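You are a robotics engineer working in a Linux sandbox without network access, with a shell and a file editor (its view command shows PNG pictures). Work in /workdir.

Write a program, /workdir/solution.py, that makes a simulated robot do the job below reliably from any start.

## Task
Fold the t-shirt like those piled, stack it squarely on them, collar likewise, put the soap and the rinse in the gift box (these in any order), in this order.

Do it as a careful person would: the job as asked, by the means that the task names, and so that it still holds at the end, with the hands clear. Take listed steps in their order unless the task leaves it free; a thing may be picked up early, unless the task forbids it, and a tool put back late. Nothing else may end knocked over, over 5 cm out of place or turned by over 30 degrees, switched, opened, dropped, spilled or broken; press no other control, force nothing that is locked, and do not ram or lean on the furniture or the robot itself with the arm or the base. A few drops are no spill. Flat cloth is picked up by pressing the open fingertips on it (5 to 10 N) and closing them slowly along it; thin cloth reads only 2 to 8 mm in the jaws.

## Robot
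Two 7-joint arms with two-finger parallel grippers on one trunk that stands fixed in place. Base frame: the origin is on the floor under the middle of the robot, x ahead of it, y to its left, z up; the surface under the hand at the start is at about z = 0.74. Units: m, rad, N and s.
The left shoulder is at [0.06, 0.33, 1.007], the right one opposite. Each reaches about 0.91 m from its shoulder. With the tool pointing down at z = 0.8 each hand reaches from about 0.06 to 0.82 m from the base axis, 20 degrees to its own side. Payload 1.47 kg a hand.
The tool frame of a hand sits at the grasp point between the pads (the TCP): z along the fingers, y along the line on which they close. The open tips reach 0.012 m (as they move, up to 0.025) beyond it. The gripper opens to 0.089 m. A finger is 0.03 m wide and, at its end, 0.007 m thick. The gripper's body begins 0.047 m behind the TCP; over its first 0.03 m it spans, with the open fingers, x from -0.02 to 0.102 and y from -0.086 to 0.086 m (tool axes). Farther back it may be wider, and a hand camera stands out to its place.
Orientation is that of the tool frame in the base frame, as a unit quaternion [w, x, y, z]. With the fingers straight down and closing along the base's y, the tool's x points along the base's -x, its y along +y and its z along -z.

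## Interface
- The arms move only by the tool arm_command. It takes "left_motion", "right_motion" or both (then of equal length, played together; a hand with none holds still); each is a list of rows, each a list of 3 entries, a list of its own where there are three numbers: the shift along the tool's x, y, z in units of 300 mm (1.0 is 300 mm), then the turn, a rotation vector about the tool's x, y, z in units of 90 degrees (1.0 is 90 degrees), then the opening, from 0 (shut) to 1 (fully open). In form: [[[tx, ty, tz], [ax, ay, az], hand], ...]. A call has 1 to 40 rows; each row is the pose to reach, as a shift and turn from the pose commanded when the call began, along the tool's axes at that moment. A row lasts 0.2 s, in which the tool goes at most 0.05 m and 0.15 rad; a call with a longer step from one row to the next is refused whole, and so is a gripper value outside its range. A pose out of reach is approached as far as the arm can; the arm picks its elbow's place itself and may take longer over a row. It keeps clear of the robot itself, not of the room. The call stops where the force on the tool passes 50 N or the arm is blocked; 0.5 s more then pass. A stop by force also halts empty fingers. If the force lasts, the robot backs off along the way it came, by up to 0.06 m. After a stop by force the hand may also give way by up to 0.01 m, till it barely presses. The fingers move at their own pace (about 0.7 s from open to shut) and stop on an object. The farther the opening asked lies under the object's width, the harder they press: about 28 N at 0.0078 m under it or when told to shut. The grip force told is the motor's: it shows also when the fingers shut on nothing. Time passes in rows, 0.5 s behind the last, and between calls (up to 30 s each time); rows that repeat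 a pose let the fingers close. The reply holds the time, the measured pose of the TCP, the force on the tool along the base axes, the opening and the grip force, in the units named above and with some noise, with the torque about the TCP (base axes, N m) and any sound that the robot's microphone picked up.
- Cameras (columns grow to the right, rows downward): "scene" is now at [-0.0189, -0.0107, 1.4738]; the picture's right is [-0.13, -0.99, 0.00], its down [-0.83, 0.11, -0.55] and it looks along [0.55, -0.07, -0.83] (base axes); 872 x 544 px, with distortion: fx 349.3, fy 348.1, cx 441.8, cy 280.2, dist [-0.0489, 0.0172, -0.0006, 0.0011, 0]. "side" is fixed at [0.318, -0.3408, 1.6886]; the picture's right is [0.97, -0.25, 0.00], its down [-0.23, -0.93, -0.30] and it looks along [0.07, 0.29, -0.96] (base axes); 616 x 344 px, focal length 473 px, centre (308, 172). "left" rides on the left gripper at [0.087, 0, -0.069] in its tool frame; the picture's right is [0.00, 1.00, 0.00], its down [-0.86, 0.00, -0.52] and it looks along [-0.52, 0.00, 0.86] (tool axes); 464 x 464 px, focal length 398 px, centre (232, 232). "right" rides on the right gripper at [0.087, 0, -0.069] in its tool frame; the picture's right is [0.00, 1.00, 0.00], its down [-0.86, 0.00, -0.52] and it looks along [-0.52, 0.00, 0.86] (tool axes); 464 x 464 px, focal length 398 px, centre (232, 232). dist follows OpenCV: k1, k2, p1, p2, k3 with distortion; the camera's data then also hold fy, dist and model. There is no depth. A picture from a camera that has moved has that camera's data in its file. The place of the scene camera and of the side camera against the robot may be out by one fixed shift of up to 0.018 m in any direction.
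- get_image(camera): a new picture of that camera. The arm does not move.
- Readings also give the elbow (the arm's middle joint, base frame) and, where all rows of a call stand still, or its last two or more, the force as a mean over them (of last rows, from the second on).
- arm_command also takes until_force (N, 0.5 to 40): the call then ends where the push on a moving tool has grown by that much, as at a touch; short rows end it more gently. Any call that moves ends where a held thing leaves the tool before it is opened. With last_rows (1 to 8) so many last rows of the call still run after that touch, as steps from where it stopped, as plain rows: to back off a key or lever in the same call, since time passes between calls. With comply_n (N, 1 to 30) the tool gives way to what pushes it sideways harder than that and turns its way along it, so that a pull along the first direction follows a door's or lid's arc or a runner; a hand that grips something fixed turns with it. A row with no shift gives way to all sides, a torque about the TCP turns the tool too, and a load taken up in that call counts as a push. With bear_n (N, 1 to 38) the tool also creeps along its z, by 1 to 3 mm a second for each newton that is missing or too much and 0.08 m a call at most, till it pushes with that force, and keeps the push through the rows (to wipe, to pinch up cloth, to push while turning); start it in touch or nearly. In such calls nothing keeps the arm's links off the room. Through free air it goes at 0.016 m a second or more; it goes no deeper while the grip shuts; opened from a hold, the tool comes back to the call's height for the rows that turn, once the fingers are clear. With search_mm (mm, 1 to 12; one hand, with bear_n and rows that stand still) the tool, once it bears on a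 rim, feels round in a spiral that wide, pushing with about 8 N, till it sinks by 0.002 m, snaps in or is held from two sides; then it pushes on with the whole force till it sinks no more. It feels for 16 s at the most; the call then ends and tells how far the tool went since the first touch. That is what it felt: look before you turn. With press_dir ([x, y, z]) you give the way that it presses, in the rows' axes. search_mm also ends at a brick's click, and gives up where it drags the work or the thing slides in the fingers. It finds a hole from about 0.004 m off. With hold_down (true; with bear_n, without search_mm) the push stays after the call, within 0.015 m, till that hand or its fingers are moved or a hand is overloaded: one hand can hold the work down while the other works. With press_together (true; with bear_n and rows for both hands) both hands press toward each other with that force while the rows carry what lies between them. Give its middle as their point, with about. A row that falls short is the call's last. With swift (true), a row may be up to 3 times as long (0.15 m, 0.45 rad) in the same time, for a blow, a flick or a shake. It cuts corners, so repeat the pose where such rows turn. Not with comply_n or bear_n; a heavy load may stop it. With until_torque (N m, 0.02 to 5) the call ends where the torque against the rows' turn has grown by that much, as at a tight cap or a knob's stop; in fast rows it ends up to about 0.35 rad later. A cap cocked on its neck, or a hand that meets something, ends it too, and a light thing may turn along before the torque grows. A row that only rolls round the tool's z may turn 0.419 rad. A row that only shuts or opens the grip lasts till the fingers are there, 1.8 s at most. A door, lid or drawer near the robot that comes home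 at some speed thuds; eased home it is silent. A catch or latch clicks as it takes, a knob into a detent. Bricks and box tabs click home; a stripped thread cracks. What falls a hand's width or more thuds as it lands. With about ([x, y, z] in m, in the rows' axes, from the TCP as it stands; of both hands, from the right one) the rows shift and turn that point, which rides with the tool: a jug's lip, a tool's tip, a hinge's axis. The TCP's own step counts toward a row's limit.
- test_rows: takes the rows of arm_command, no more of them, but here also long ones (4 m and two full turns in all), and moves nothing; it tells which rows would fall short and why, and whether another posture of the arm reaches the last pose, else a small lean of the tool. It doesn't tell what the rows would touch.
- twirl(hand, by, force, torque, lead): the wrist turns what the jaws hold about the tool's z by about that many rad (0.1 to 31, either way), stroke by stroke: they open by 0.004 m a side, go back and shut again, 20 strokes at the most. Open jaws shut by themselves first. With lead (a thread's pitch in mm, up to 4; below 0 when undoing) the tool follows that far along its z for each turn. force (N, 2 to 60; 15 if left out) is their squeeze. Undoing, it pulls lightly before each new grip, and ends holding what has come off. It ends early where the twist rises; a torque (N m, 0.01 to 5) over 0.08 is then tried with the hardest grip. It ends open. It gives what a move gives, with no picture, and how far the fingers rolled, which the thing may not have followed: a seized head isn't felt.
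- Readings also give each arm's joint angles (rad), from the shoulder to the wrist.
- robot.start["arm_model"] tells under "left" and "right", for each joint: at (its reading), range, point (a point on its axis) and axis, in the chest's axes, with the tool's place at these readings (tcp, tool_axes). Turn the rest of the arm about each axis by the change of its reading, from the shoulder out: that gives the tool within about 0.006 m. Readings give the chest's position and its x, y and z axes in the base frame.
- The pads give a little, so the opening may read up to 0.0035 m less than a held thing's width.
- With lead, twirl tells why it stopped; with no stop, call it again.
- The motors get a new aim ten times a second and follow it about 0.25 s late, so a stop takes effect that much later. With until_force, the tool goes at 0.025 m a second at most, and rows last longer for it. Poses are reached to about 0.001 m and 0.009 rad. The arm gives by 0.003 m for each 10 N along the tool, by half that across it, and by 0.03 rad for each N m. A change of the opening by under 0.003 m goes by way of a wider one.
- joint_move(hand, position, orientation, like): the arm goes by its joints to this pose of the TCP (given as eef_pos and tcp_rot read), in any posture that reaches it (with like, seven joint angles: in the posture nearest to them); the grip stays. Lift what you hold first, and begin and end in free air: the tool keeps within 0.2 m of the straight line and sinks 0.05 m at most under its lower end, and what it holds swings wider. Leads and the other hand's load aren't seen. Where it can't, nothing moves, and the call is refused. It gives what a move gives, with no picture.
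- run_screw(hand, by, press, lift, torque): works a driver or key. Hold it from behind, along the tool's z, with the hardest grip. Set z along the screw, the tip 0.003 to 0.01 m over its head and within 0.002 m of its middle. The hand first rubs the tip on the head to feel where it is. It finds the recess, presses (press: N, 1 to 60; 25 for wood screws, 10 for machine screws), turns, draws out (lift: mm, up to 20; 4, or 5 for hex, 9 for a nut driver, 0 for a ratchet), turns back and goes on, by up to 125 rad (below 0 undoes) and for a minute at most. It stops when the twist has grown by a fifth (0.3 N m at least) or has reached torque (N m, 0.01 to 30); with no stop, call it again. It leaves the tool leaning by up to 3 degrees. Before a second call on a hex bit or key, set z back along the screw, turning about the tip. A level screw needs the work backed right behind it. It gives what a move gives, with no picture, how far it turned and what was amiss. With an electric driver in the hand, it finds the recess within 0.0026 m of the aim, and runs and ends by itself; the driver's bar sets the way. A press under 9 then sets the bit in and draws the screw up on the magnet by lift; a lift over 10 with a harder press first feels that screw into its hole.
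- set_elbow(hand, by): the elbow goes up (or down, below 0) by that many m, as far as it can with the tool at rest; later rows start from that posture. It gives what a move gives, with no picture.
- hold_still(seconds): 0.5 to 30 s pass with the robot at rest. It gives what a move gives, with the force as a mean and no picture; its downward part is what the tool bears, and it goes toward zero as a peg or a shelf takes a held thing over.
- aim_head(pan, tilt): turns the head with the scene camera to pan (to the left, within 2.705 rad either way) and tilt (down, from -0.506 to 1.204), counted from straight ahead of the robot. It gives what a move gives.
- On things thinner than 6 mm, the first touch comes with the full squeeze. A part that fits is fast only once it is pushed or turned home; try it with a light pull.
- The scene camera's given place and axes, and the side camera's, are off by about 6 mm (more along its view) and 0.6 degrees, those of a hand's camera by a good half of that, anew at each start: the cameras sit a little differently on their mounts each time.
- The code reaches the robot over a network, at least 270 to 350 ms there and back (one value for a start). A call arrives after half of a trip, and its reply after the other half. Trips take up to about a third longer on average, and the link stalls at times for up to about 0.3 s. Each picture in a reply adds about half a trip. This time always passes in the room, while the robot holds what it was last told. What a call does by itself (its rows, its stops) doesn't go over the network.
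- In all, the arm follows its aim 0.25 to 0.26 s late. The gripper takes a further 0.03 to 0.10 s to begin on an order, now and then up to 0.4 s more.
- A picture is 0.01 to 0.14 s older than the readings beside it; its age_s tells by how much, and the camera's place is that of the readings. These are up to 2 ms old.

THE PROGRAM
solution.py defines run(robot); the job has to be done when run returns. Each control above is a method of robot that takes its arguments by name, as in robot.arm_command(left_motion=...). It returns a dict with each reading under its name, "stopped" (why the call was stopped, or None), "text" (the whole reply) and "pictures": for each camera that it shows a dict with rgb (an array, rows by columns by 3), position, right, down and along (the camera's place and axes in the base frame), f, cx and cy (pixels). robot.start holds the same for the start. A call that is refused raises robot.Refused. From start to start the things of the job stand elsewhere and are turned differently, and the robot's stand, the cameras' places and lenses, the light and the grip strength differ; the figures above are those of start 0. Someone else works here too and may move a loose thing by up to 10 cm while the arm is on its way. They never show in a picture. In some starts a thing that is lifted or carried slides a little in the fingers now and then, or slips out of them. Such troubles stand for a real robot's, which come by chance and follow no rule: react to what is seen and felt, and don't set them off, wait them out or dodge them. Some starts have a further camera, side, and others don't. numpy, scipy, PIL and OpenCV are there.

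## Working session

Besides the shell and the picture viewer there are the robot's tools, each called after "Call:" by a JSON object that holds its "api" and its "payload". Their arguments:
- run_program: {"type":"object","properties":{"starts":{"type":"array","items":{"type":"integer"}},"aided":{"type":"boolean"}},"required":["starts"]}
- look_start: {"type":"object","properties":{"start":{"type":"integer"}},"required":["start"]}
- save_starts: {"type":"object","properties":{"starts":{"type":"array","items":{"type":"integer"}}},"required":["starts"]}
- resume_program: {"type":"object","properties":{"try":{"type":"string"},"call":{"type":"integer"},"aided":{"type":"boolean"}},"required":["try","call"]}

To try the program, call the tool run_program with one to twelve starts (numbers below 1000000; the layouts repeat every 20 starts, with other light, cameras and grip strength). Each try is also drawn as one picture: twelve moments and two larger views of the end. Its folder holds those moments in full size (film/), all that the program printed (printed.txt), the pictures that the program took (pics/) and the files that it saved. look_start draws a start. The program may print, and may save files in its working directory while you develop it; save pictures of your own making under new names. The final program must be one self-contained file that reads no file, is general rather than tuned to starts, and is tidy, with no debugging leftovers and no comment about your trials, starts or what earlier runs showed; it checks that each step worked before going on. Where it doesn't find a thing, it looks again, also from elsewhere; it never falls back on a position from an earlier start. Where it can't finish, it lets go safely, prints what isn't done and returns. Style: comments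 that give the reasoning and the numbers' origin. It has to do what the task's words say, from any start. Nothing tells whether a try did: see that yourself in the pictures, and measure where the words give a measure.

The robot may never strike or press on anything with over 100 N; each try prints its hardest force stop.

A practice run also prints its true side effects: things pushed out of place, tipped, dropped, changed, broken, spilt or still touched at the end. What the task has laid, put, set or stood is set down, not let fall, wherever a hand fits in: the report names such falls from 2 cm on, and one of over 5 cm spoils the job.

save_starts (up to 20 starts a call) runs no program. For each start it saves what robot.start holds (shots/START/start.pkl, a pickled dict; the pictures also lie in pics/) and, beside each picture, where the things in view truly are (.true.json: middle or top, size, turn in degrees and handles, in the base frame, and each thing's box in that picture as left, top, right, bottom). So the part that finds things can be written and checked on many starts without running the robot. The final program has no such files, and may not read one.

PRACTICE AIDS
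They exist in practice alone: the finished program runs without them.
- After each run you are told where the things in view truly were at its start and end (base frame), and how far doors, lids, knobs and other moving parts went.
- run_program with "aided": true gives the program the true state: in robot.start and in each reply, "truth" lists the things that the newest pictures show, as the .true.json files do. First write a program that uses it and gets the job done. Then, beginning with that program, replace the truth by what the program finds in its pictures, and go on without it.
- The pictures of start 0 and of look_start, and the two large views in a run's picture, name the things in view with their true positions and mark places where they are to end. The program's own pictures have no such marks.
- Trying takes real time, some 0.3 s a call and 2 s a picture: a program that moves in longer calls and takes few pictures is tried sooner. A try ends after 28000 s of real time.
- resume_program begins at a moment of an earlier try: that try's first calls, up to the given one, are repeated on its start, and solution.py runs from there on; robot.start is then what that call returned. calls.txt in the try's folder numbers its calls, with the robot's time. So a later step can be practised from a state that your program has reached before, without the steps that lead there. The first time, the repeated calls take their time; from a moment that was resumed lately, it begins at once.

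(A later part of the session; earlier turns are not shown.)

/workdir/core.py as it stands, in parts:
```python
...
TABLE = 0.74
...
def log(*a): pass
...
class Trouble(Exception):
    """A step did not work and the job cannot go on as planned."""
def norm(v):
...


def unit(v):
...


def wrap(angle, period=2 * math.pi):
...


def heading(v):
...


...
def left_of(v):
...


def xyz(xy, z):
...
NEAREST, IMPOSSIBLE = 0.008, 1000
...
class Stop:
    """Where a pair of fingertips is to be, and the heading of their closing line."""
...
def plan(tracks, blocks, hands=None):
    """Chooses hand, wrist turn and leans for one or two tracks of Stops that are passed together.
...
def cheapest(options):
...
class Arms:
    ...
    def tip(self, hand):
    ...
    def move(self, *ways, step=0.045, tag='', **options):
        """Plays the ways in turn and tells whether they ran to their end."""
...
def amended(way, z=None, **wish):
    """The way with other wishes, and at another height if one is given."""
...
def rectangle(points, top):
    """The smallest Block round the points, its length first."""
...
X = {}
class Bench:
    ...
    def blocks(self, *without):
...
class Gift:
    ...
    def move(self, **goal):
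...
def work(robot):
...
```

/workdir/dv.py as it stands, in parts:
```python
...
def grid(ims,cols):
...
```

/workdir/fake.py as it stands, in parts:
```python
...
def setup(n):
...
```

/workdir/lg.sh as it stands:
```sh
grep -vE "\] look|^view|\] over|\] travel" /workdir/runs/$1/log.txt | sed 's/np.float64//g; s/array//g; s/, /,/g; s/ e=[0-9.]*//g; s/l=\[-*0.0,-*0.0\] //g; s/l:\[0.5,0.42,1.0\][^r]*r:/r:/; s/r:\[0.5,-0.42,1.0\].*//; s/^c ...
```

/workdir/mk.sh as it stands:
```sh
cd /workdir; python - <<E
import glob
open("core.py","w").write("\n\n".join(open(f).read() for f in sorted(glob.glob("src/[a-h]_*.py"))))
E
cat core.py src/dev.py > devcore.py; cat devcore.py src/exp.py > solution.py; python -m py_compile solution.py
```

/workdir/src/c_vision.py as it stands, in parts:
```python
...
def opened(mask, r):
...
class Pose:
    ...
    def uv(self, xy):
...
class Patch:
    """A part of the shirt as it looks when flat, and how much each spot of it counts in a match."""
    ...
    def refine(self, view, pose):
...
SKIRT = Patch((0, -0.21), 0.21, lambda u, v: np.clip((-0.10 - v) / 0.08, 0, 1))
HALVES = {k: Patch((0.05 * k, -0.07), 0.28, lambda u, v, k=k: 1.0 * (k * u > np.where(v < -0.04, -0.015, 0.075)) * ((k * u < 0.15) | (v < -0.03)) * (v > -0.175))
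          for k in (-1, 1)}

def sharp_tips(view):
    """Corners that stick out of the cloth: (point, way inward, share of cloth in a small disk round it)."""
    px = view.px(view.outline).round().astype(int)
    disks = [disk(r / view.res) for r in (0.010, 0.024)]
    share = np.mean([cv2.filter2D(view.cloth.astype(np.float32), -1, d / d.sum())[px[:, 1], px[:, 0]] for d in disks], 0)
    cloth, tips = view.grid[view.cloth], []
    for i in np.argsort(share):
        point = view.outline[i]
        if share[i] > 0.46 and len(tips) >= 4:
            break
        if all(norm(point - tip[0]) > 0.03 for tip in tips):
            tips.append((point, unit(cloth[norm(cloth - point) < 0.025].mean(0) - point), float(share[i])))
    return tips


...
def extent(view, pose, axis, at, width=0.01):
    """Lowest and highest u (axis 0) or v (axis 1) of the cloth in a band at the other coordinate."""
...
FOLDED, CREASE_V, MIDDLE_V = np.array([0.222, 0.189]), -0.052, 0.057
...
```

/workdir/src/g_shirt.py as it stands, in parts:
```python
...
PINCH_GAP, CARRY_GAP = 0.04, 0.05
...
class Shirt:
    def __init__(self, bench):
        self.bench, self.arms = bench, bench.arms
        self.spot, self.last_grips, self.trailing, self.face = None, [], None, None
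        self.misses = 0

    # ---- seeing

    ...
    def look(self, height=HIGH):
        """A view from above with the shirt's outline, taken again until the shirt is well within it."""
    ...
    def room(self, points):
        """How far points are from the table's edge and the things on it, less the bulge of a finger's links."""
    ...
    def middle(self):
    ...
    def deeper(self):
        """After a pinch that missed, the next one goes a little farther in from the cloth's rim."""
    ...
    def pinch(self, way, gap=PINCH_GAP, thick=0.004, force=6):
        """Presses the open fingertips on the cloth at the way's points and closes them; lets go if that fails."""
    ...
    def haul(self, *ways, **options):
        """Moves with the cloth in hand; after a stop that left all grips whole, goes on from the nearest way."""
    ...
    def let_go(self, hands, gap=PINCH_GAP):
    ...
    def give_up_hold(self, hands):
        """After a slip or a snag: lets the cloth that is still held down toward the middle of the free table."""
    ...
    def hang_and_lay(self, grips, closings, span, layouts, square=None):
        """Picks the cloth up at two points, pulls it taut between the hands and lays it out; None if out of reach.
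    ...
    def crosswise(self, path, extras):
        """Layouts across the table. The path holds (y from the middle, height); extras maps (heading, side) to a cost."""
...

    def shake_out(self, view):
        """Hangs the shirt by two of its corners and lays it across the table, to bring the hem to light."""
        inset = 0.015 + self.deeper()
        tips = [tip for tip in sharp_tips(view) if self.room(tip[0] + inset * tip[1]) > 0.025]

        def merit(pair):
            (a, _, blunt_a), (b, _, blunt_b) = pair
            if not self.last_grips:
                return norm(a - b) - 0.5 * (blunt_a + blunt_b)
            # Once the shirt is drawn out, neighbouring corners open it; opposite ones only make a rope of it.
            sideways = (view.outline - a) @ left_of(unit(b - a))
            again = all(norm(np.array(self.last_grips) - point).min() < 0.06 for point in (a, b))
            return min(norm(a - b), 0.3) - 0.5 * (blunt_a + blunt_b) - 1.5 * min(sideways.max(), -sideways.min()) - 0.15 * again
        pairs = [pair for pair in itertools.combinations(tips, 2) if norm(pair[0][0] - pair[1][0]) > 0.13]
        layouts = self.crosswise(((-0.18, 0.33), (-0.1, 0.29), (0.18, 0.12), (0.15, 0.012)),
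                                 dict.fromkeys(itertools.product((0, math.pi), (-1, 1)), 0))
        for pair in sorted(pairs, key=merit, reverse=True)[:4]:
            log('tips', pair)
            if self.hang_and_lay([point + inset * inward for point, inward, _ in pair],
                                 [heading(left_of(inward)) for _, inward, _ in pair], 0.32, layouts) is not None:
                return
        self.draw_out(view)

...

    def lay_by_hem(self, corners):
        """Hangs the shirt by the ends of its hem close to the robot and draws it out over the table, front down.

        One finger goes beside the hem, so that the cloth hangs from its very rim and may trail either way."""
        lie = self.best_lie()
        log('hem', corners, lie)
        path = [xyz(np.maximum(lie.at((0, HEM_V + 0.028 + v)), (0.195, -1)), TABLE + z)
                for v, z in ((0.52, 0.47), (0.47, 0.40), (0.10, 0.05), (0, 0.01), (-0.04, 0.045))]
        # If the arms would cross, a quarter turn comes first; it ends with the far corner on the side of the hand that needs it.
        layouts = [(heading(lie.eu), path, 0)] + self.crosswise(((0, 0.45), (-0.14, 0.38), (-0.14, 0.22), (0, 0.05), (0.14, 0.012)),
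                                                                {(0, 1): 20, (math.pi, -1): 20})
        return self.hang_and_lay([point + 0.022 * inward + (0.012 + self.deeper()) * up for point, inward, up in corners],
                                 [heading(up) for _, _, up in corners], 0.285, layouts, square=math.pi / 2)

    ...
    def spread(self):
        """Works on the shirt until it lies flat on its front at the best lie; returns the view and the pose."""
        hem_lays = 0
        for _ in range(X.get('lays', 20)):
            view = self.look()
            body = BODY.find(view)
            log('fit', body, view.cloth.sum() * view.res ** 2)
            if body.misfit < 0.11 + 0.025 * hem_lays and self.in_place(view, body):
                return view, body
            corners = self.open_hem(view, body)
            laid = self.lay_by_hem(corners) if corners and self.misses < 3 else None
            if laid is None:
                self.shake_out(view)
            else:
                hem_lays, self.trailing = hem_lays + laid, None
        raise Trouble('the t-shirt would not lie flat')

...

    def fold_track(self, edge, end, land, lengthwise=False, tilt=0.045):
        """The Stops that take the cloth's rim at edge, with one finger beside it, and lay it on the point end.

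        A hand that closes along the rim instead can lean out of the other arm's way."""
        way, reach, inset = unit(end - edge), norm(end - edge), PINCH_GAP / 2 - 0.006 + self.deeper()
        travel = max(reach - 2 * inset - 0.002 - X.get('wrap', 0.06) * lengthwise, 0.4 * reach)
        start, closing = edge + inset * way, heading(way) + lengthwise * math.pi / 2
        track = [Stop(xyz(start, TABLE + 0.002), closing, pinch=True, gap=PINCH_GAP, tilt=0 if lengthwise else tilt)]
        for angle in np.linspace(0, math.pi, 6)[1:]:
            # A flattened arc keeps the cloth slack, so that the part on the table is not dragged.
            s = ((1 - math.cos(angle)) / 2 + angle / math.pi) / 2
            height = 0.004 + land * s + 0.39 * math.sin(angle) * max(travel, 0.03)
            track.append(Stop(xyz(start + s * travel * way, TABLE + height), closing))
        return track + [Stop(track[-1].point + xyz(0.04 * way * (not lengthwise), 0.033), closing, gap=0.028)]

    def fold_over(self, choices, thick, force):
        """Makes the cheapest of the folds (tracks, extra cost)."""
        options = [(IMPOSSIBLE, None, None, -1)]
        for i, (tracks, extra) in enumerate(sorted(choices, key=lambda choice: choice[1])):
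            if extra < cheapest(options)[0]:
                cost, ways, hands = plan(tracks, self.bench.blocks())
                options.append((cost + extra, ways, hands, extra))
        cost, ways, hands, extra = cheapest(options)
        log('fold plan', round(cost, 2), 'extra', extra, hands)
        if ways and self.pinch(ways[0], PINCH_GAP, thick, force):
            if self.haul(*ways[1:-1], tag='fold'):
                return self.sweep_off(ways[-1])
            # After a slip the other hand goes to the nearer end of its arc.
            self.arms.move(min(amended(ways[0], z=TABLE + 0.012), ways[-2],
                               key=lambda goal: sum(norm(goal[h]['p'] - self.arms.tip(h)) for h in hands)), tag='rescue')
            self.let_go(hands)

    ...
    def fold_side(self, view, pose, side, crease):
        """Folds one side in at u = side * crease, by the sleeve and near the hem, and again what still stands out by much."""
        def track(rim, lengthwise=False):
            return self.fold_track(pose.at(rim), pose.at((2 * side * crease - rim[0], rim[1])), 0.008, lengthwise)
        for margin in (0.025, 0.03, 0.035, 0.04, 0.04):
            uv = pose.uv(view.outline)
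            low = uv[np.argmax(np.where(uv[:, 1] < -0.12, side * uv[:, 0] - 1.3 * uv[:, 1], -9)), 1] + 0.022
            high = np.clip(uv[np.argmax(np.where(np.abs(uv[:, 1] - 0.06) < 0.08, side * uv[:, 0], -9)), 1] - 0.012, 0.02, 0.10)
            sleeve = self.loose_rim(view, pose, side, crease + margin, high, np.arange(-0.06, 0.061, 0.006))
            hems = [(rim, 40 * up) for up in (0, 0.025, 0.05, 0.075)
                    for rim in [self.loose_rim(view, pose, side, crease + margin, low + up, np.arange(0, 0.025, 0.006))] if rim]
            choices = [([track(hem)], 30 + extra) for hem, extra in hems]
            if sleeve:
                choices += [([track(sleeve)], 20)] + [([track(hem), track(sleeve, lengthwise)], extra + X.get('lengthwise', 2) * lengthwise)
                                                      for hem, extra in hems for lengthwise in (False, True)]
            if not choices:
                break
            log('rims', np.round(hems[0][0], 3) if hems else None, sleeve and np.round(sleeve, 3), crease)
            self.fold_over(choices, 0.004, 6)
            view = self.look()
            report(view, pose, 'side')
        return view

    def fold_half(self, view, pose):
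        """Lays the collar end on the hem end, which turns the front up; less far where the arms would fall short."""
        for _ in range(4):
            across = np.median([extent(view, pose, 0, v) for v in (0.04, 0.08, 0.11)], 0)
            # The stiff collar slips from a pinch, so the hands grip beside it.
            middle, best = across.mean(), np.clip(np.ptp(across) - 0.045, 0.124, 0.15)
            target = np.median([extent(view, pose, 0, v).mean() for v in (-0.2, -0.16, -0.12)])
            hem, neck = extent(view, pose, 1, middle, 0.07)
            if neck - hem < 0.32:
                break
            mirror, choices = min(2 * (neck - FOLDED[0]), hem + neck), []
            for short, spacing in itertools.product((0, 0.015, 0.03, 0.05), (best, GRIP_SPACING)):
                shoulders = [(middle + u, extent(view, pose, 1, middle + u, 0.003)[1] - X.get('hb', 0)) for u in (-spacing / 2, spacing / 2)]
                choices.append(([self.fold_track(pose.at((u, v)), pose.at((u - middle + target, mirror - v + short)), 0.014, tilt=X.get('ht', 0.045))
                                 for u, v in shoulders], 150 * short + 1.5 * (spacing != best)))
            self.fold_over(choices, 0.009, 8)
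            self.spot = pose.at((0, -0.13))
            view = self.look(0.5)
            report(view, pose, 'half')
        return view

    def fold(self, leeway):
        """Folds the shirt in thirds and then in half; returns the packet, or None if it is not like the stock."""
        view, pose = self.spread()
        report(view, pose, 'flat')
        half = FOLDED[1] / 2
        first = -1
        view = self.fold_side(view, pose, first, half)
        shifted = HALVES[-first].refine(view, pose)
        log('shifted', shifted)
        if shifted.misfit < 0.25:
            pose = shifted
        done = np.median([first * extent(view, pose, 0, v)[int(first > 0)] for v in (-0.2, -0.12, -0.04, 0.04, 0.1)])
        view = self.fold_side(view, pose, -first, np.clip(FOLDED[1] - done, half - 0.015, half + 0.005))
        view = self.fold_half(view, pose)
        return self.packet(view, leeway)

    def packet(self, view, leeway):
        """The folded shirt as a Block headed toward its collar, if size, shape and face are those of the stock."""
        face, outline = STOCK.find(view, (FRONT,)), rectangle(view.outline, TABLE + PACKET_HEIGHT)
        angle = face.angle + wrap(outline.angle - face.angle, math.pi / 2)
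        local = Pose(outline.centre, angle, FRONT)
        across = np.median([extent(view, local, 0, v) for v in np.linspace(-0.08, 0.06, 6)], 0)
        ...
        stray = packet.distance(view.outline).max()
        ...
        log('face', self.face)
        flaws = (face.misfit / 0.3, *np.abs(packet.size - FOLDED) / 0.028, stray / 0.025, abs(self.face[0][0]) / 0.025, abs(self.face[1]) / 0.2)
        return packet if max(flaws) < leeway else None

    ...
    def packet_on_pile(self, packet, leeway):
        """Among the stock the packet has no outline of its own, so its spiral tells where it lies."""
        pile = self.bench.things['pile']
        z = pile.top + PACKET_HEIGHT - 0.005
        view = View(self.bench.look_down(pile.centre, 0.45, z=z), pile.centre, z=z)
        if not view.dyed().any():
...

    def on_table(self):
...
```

View /workdir/v/a.png

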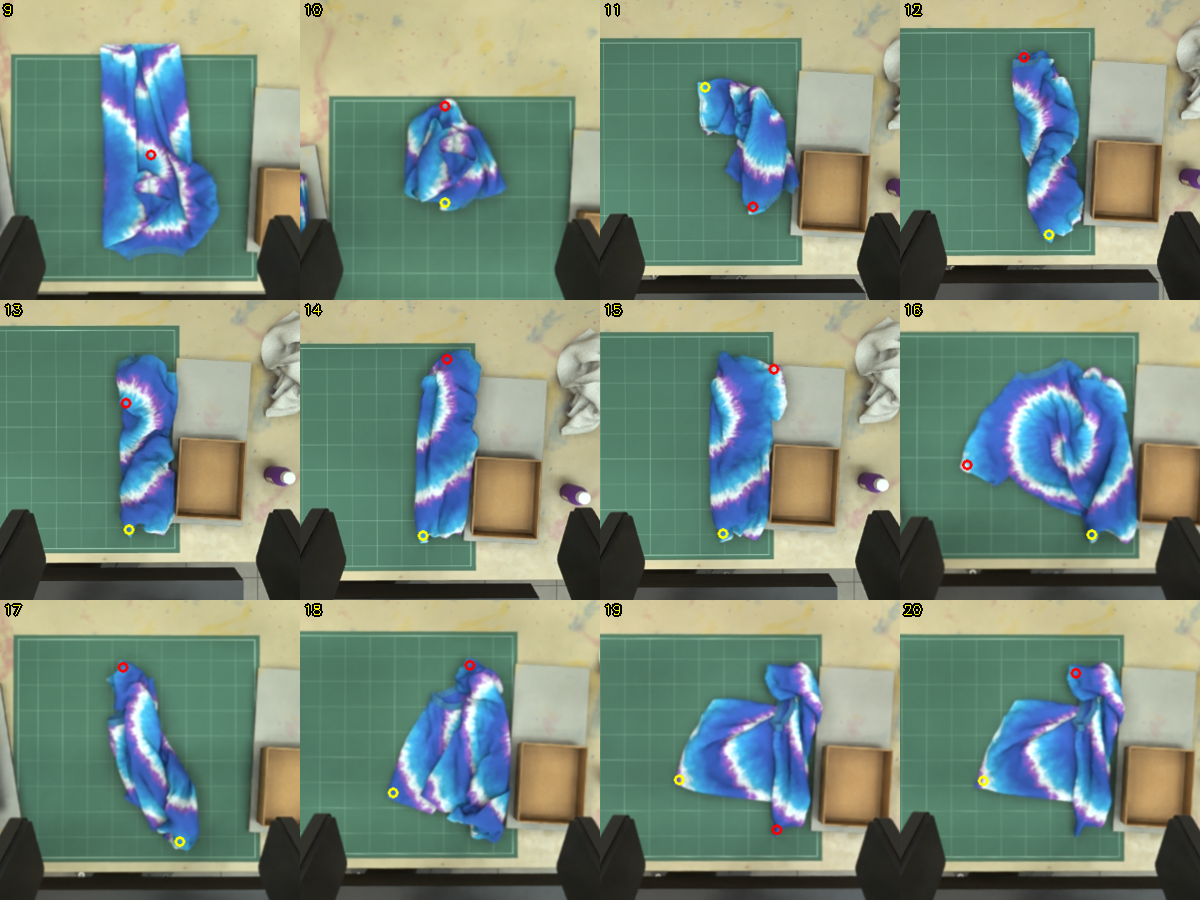

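```bash
cd /workdir; sh lg.sh 013_start394 230 | awk '/^hem \[/,/^flat/' | head -14; sh lg.sh 013_start394 230 | awk '/^carry plan/,/^located/' | head -24; python t12.py 013_start394 1 8
```

```text
hem [(([ 0.44 ,-0.087]),([0.996,0.087]),([ 0.087,-0.996])),(([ 0.71 ,-0.077]),([-1.   ,-0.001]),([ 0.001,-1.   ]))] Pose([0.501,-0.1397],180.0,1,misfit 0.000)
lay plan [(1.9)]
[t=192.9] touch  l:[0.688,-0.089,0.75] y=3.14 l=[0.3,0.0] g=0.0392 F=[-0.2,-0.2,0.3] r:[0.463,-0.097,0.75] y=3.23 l=[0.24,0.02] g=0.0403 F=[-0.2,-0.4,0.2]
[t=195.2] pinch  l:[0.694,-0.093,0.746] y=3.14 l=[0.31,-0.01] g=0.0028 F=[-0.7,0.2,4.5] r:[0.467,-0.096,0.747] y=3.23 l=[0.24,0.02] g=0.0018 F=[-0.4,-1.1,5.4]
[t=200.0] lift  l:[0.227,-0.027,1.21] y=4.71 g=0.0028 F=[-0.1,0.2,-0.1] r:[0.227,-0.252,1.21] y=4.71 g=0.0018 F=[-0.3,0.6,-0.7]
[t=202.1] stretch STOP SHORT l:[0.226,-0.013,1.205] y=4.72 g=0.0028 F=[-0.4,-1.8,0.4] r:[0.226,-0.266,1.208] y=4.71 g=0.0018 F=[0.2,1.1,0.8]
[t=206.3] lay  l:[0.747,-0.017,0.75] y=4.71 l=[0.17,-0.25] g=0.0028 F=[-0.5,-1.3,0.5] r:[0.747,-0.262,0.75] y=4.71 g=0.0018 F=[-0.2,0.4,1.9]
[t=208.5] sweep  l:[0.787,-0.017,0.785] y=4.71 l=[0.41,-0.18] g=0.0286 F=[0.2,0.0,0.7] r:[0.787,-0.262,0.785] y=4.71 l=[0.13,-0.07] g=0.0280 F=[-0.2,-0.2,0.1]
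fit Pose([0.5043,-0.1286],179.9,1,misfit 0.128) 0.131372
in place [-0.271 -0.279 -0.273] [ 0.011 -0.008]
flat Pose([0.5043,-0.1286],179.9,1,misfit 0.128) 
carry plan 2.09 ('left','right') (0.03,0,0)
[t=340.0] touch  l:[0.629,-0.076,0.763] y=4.52 l=[0.2,-0.04] g=0.0503 F=[-0.2,0.3,0.3] r:[0.603,-0.21,0.763] y=1.38 l=[0.21,0.02] g=0.0497 F=[0.5,-0.7,0.5]
[t=343.6] pinch  SHORT l:[0.631,-0.077,0.75] y=4.52 l=[0.2,-0.04] g=0.0081 F=[0.1,-0.4,8.0] r:[0.608,-0.21,0.75] y=1.38 l=[0.21,0.02] g=0.0079 F=[-0.6,-0.2,5.1]
[t=348.5] carry  l:[0.661,0.275,1.032] y=4.62 g=0.0069 F=[-0.5,0.3,-0.7] r:[0.649,0.14,1.032] y=1.48 l=[0.35,0.28] g=0.0075 F=[-0.7,0.1,-1.6]
[t=353.1] lay  l:[0.462,0.293,0.833] y=4.62 l=[0.15,-0.01] g=0.0069 F=[0.8,-0.9,0.3] r:[0.45,0.157,0.833] y=1.48 g=0.0075 F=[-0.7,0.8,-0.1]
[t=354.9] settle STOP l:[0.463,0.294,0.828] y=4.62 l=[0.14,-0.01] g=0.0069 F=[0.6,0.0,1.6] r:[0.45,0.157,0.826] y=1.48 g=0.0075 F=[-0.4,0.6,1.5]
[t=357.5] release  l:[0.446,0.294,0.859] y=4.62 g=0.0298 F=[-0.2,0.4,-0.8] r:[0.434,0.159,0.859] y=1.48 l=[0.09,0.12] g=0.0293 F=[-0.3,0.0,0.2]
stacked Pose([0.4515,0.2195],343.9,-1,misfit 0.227) Block([0.5294,0.198],337.2,[0.214,0.202],0.827) off [ 0.013 -0.021] -17.66846711190651 stray 0.013016260551598643
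carry plan 3.85 ('left','right') (0.03,0,0)
[t=371.9] touch  l:[0.474,0.295,0.832] y=4.31 l=[0.07,-0.35] g=0.0504 F=[-0.3,0.1,0.8] r:[0.421,0.17,0.832] y=4.31 l=[0.25,0.09] g=0.0499 F=[-0.4,0.6,-0.7]
[t=375.7] pinch  SHORT l:[0.477,0.291,0.823] y=4.32 l=[0.07,-0.35] g=0.0063 F=[-0.1,0.4,6.3] r:[0.429,0.168,0.821] y=4.31 l=[0.26,0.08] g=0.0052 F=[1.2,-1.3,6.8]
[t=380.1] carry  l:[0.661,0.275,1.032] y=4.62 l=[-0.01,-0.15] g=0.0060 F=[0.2,-0.3,-0.4] r:[0.649,0.14,1.032] y=4.62 l=[0.35,0.28] g=0.0039 F=[0.6,0.8,-0.3]
[t=384.2] lay  l:[0.462,0.293,0.833] y=4.62 l=[-0.03,-0.3] g=0.0055 F=[0.5,1.0,1.5] r:[0.45,0.157,0.833] y=4.62 l=[0.05,0.3] g=0.0039 F=[1.9,-0.2,1.2]
[t=385.9] settle STOP l:[0.461,0.293,0.828] y=4.62 l=[-0.04,-0.3] g=0.0055 F=[0.1,-0.7,1.6] r:[0.448,0.157,0.827] y=4.63 l=[0.04,0.3] g=0.0039 F=[0.1,-0.3,1.7]
[t=388.3] release  l:[0.446,0.294,0.859] y=4.62 l=[-0.27,-0.13] g=0.0297 F=[0.5,0.4,-1.2] r:[0.434,0.159,0.859] y=4.62 l=[0.18,0.24] g=0.0300 F=[0.1,0.0,-0.3]
stacked Pose([0.4396,0.2149],-2.1,-1,misfit 0.284) Block([0.5204,0.2129],-8.8,[0.214,0.202],0.827) off [ 0.002 -0.007] -3.6765081450519532 stray 0.023108885186427855
located gift box Block([0.5201,-0.4569],91.8,[0.151,0.126],0.784)
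```

View /workdir/v/a.png

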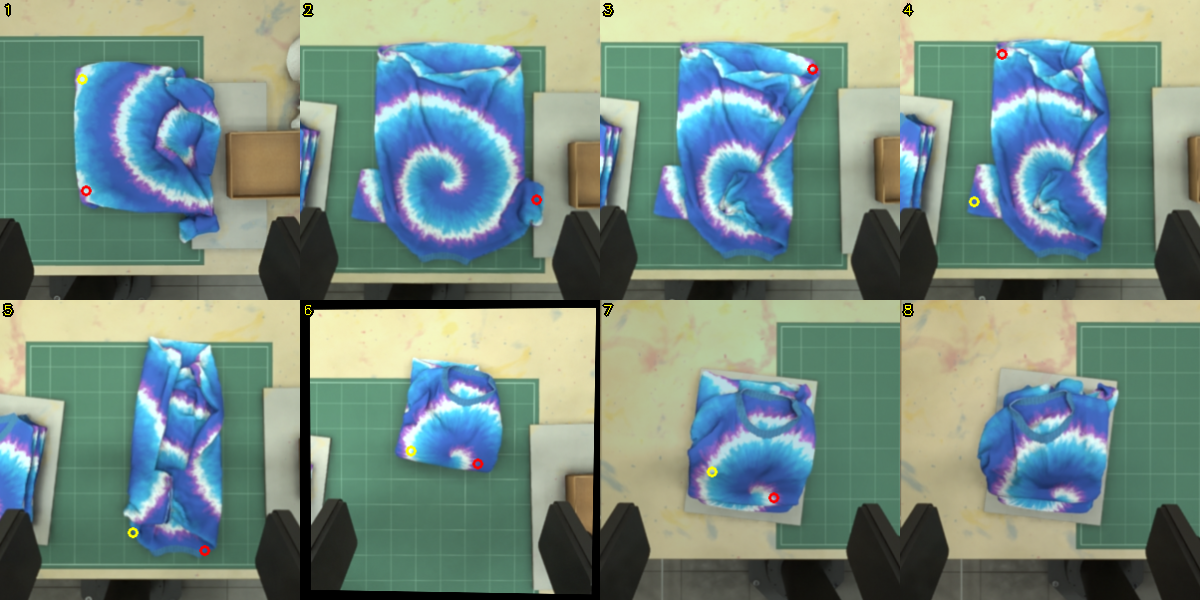

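```bash
cd /workdir; cat > ed.py <<'E'
def edit(p,pairs):
    s=open(p).read()
    for a,b in pairs:
        if isinstance(a,tuple):
            i=s.index(a[0]); j=s.index(a[1],i); s=s[:i]+b+s[j:]
        else:
            assert s.count(a)==1,(a,s.count(a)); s=s.replace(a,b)
    open(p,'w').write(s)
E
python - <<'E'
from ed import edit
edit('src/g_shirt.py',[
("        self.misses = 0\n\n    # ---- seeing","        self.misses = self.hangs_due = 0\n\n    # ---- seeing"),
(("    def shake_out(self, view):","    def lay_by_hem"),'''    def tips(self, view):
        """Grips just inside the cloth's corners that a hand can get at: (point, closing line, bluntness)."""
        inset = 0.015 + self.deeper()
        return [(point + inset * inward, heading(left_of(inward)), blunt) for point, inward, blunt in sharp_tips(view)
                if self.room(point + inset * inward) > 0.025]

    def shake_out(self, view):
        """Hangs the shirt by two of its corners and lays it across the table, to bring the hem to light."""
        def merit(pair):
            (a, _, blunt_a), (b, _, blunt_b) = pair
            if not self.last_grips:
                return norm(a - b) - 0.5 * (blunt_a + blunt_b)
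            # Once the shirt is drawn out, neighbouring corners open it; opposite ones only make a rope of it.
            sideways = (view.outline - a) @ left_of(unit(b - a))
            again = all(norm(np.array(self.last_grips) - point).min() < 0.06 for point in (a, b))
            return min(norm(a - b), 0.3) - 0.5 * (blunt_a + blunt_b) - 1.5 * min(sideways.max(), -sideways.min()) - 0.15 * again
        pairs = [pair for pair in itertools.combinations(self.tips(view), 2) if norm(pair[0][0] - pair[1][0]) > 0.11]
        layouts = self.crosswise(((-0.18, 0.33), (-0.1, 0.29), (0.18, 0.12), (0.15, 0.012)),
                                 dict.fromkeys(itertools.product((0, math.pi), (-1, 1)), 0))
        for pair in sorted(pairs, key=merit, reverse=True)[:4]:
            log('tips', pair)
            grips, closings, _ = zip(*pair)
            if self.hang_and_lay(grips, closings, 0.32, layouts) is not None:
                return
        self.draw_out(view)

    def draw_out(self, view):
        """Hangs the shirt by one point: the corner that hung lowest last time, else the sharpest, else where there is room."""
        tail = np.zeros(2) if self.trailing is None else self.trailing
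        tips = sorted(self.tips(view), key=lambda tip: 0.2 * tip[2] - tip[0] @ tail)
        inner = view.grid[opened(view.cloth, 4)]
        for point, closing, _ in tips[:3] + [(inner[np.argmax(self.room(inner))], closing, 0) for closing in (0, math.pi / 2)]:
            if self.hang_from(xyz(point, TABLE + 0.002), closing):
                return
        raise Trouble('the t-shirt is out of reach')

    def hang_from(self, grip, closing):
        """Lifts the shirt by one point, jerks it open and draws it out aslant over the lane; False if out of reach."""
        near, far, options = self.bench.edge + 0.03, min(self.bench.edge + 0.53, 0.79), []
        for side in (-0.1, 0.1):
            start, end = np.array([near, self.middle()[1] - side]), np.array([far, self.middle()[1] + side])
            path = [xyz(start, TABLE + 0.56), xyz(start, TABLE + 0.5), xyz(end, TABLE + max(0.52 - norm(end - start), 0.04)), xyz(end, TABLE + 0.015)]
            track = [Stop(grip, closing, pinch=True, gap=PINCH_GAP), Stop(xyz((grip[:2] + start) / 2, TABLE + 0.35), closing)]
            options.append(plan([track + [Stop(point, closing) for point in path]], self.bench.blocks()) + (start, end))
        cost, ways, hands, start, end = cheapest(options)
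        log('hang', grip, round(cost, 1), hands)
        if cost >= IMPOSSIBLE:
            return False
        if self.pinch(ways[0], thick=0.015):
            jerks = [{**amended(ways[2], by=[0, 0, drop]), 'step': 0.12} for drop in (-0.12, 0, -0.12, 0)]
            if self.haul(*ways[1:3], tag='lift') and self.arms.move(*jerks, swift=True, tag='shake') and self.haul(*ways[3:], tag='lay'):
                self.let_go(hands)
                self.spot, self.trailing, self.last_grips = (start + end) / 2, unit(start - end), []
                self.hangs_due = max(self.hangs_due - 1, 0)
            else:
                self.give_up_hold(hands)
        return True

'''),
("if body.misfit < 0.11 + 0.025 * hem_lays and","if body.misfit < 0.06 + 0.02 * hem_lays and"),
("""            if laid is None:
                self.shake_out(view)
            else:
                hem_lays, self.trailing = hem_lays + laid, None
""","""            if laid is not None:
                hem_lays, self.trailing, self.hangs_due = hem_lays + laid, None, 0
                continue
            # A rope stays one between two hands. What hangs lowest from one hand is a true corner, so two such hangs undo it.
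            if self.last_grips and rectangle(view.outline, TABLE).size[1] < 0.18:
                self.hangs_due = 2
            (self.draw_out if self.hangs_due else self.shake_out)(view)
"""),
(("    def fold_track(","        for angle in np.linspace(0, math.pi, 6)"),'''    def fold_track(self, edge, end, land, gap, lengthwise=False):
        """The Stops that take the cloth's rim at edge, with one finger beside it, and lay it on the point end.

        A hand that closes along the rim instead can lean out of the other arm's way."""
        way, inset = unit(end - edge), gap / 2 - 0.006
        travel = max(norm(end - edge) - 2 * inset - 0.002 - 0.06 * lengthwise, 0.045)
        start, closing = edge + inset * way, heading(way) + lengthwise * math.pi / 2
        track = [Stop(xyz(start, TABLE + 0.002), closing, pinch=True, gap=gap, tilt=0 if lengthwise else 0.045)]
'''),
("0.39 * math.sin(angle) * max(travel, 0.03)","0.39 * math.sin(angle) * travel"),
("def fold_over(self, choices, thick, force):","def fold_over(self, choices, gap, thick, force):"),
("self.pinch(ways[0], PINCH_GAP, thick, force)","self.pinch(ways[0], gap, thick, force)"),
("rim[1])), 0.008, lengthwise)\n        for margin in (0.025, 0.03, 0.035, 0.04, 0.04):\n            uv = pose.uv(view.outline)",
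 "rim[1])), 0.008, gap, lengthwise)\n        for margin in (0.022, 0.022, 0.03, 0.04, 0.04):\n            uv, gap = pose.uv(view.outline), PINCH_GAP + 2 * self.deeper()"),
("self.fold_over(choices, 0.004, 6)","self.fold_over(choices, gap, 0.004, 6)"),
("mirror, choices = min(2 * (neck - FOLDED[0]), hem + neck), []","mirror, gap, choices = min(2 * (neck - FOLDED[0]), hem + neck), X.get('hg', 0.056) + 2 * self.deeper(), []"),
("0.003)[1] - X.get('hb', 0))","0.003)[1])"),
(", 0.014, tilt=X.get('ht', 0.045))",", 0.014, gap)"),
("self.fold_over(choices, 0.009, 8)","self.fold_over(choices, gap, 0.009, 8)"),
(("        half = FOLDED[1] / 2\n","        view = self.fold_half"),'''        half = FOLDED[1] / 2

        def right_crease():
            return -np.median([extent(view, pose, 0, v)[0] for v in (-0.2, -0.12, -0.04, 0.04, 0.1)])
        view = self.fold_side(view, pose, -1, half)
        # The fold may have dragged the shirt; its open half tells where it lies now.
        shifted = LEFT_HALF.refine(view, pose)
        log('shifted', shifted)
        if shifted.misfit < 0.25:
            pose = shifted
        view = self.fold_side(view, pose, 1, np.clip(FOLDED[1] - right_crease(), half - 0.015, half + 0.005))
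        view = self.fold_side(view, pose, -1, max(right_crease(), half - 0.005))
'''),
("wrap(outline.angle - face.angle, math.pi / 2)\n","wrap(outline.angle - face.angle, math.pi / 2) / 2\n"),
("abs(self.face[1]) / 0.2)","abs(self.face[1]) / 0.1)"),
("""                pile = self.bench.things['pile']
                self.draw_out(self.look()) if self.on_table() else self.hang_from(xyz(pile.centre, pile.top))
""","""                pile, self.trailing, self.hangs_due = self.bench.things['pile'], None, 2
                if not self.on_table():
                    self.hang_from(xyz(pile.centre + 0.07 * pile.axes[0], pile.top), pile.angle)
"""),
])
edit('src/c_vision.py',[(("HALVES = ","\n\ndef sharp_tips"),"LEFT_HALF = Patch((0.05, -0.07), 0.28, lambda u, v: 1.0 * (v > -0.175) * np.where(v < -0.04, u > -0.015, (u > 0.075) & (u < 0.15)))\n")])
E
cat > src/exp.py <<E
def run(robot):
    X.update(limit=2700, leeways=(0.01, 1.01, 1.3))
    work(robot)
E
sed -i 's/sh.hang_from(xyz(b.things\[.pile.\].centre,0.812))/sh.hang_from(xyz(b.things["pile"].centre,0.812),0)/' fake.py
sh mk.sh; time python fake.py 2>&1 | tail -5;  grep "plan\|^hang" /tmp/f/log.txt | cut -c1-150; python - <<'E'
from fake import *
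os.chdir('/tmp/f')
E
python - <<'E'
from fake import *
for n in (0,2,5,10,16):
    r,b,D,T=setup(n); sh=Shirt(b); out=[]
    for dx,dy in ((-0.2,0.1),(-0.2,-0.1),(0,0),(0.28,0.1),(0.28,-0.1)):
        sh.pinch=lambda *a,**k: False
        out.append([sh.hang_from(xyz(sh.middle()+[dx,dy],0.742),c) for c in (0,1.57)])
    print(n,out)
E
tail -12 log.txt
```

```text
  ret = ret.dtype.type(ret / rcount)
the t-shirt would not come to lie folded on the pile
False
False
True
lay plan [np.float64(0.3), np.float64(0.4), np.float64(0.7), np.float64(0.5), np.float64(0.6), np.float64(0.6), np.float64(0.9), np.float64(0.8)]
lay plan [np.float64(1.3)]
fold plan 3.51 extra 2 ('right', 'left')
fold plan 2.67 extra 1.0 ('right', 'left')
fold plan 0.49 extra 0.0 ('right', 'left')
carry plan 3.89 ('left', 'right') (0.03, 0, 0)
carry plan 3.9 ('left', 'right') (0.03, 0, 0)
hang [0.437 0.366 0.812] 0.4 ('left',)
hang [0.467 0.029 0.742] 0.1 ('right',)
0 [[True, True], [True, True], [True, True], [True, True], [True, True]]
2 [[True, True], [True, True], [True, True], [False, False], [False, True]]
5 [[True, True], [True, True], [True, True], [True, True], [True, True]]
10 [[True, True], [True, True], [True, True], [True, True], [True, True]]
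16 [[True, True], [True, True], [True, True], [False, False], [False, False]]
c=0.34[    8s t=5.4]   l:[0.461, 0.038, 1.05] y=3.14 l=[0.0, 0.0] g=0.0890 F=[0.5, -0.6, 0.1] e=0.01 r:[0.427, -0.478, 1.05] y=3.14 l=[0.0, 0.0] g=0.0888 F=[0.0, 0.4, -0.1] e=0.10
c=0.34[    8s t=7.4] travel  l:[0.5, 0.42, 1.0] y=3.14 l=[0.0, 0.0] g=0.0890 F=[0.5, -0.6, 0.1] e=0.06 r:[0.5, -0.42, 1.0] y=3.14 l=[0.0, 0.0] g=0.0890 F=[0.0, 0.4, -0.1] e=0.11
hang [0.39  0.068 0.742] 0.5 ('right',)
hang [0.39  0.068 0.742] 0.5 ('right',)
hang [ 0.39  -0.132  0.742] 0.5 ('right',)
hang [ 0.39  -0.132  0.742] 0.5 ('right',)
hang [ 0.59  -0.032  0.742] 0.5 ('right',)
hang [ 0.59  -0.032  0.742] 0.5 ('right',)
hang [0.87  0.068 0.742] 1052.3 ('left',)
hang [0.87  0.068 0.742] 1027.8 ('left',)
hang [ 0.87  -0.132  0.742] 1047.9 ('right',)
hang [ 0.87  -0.132  0.742] 1019.9 ('right',)
real	0m11.770s
user	0m11.353s
sys	0m0.162s
```

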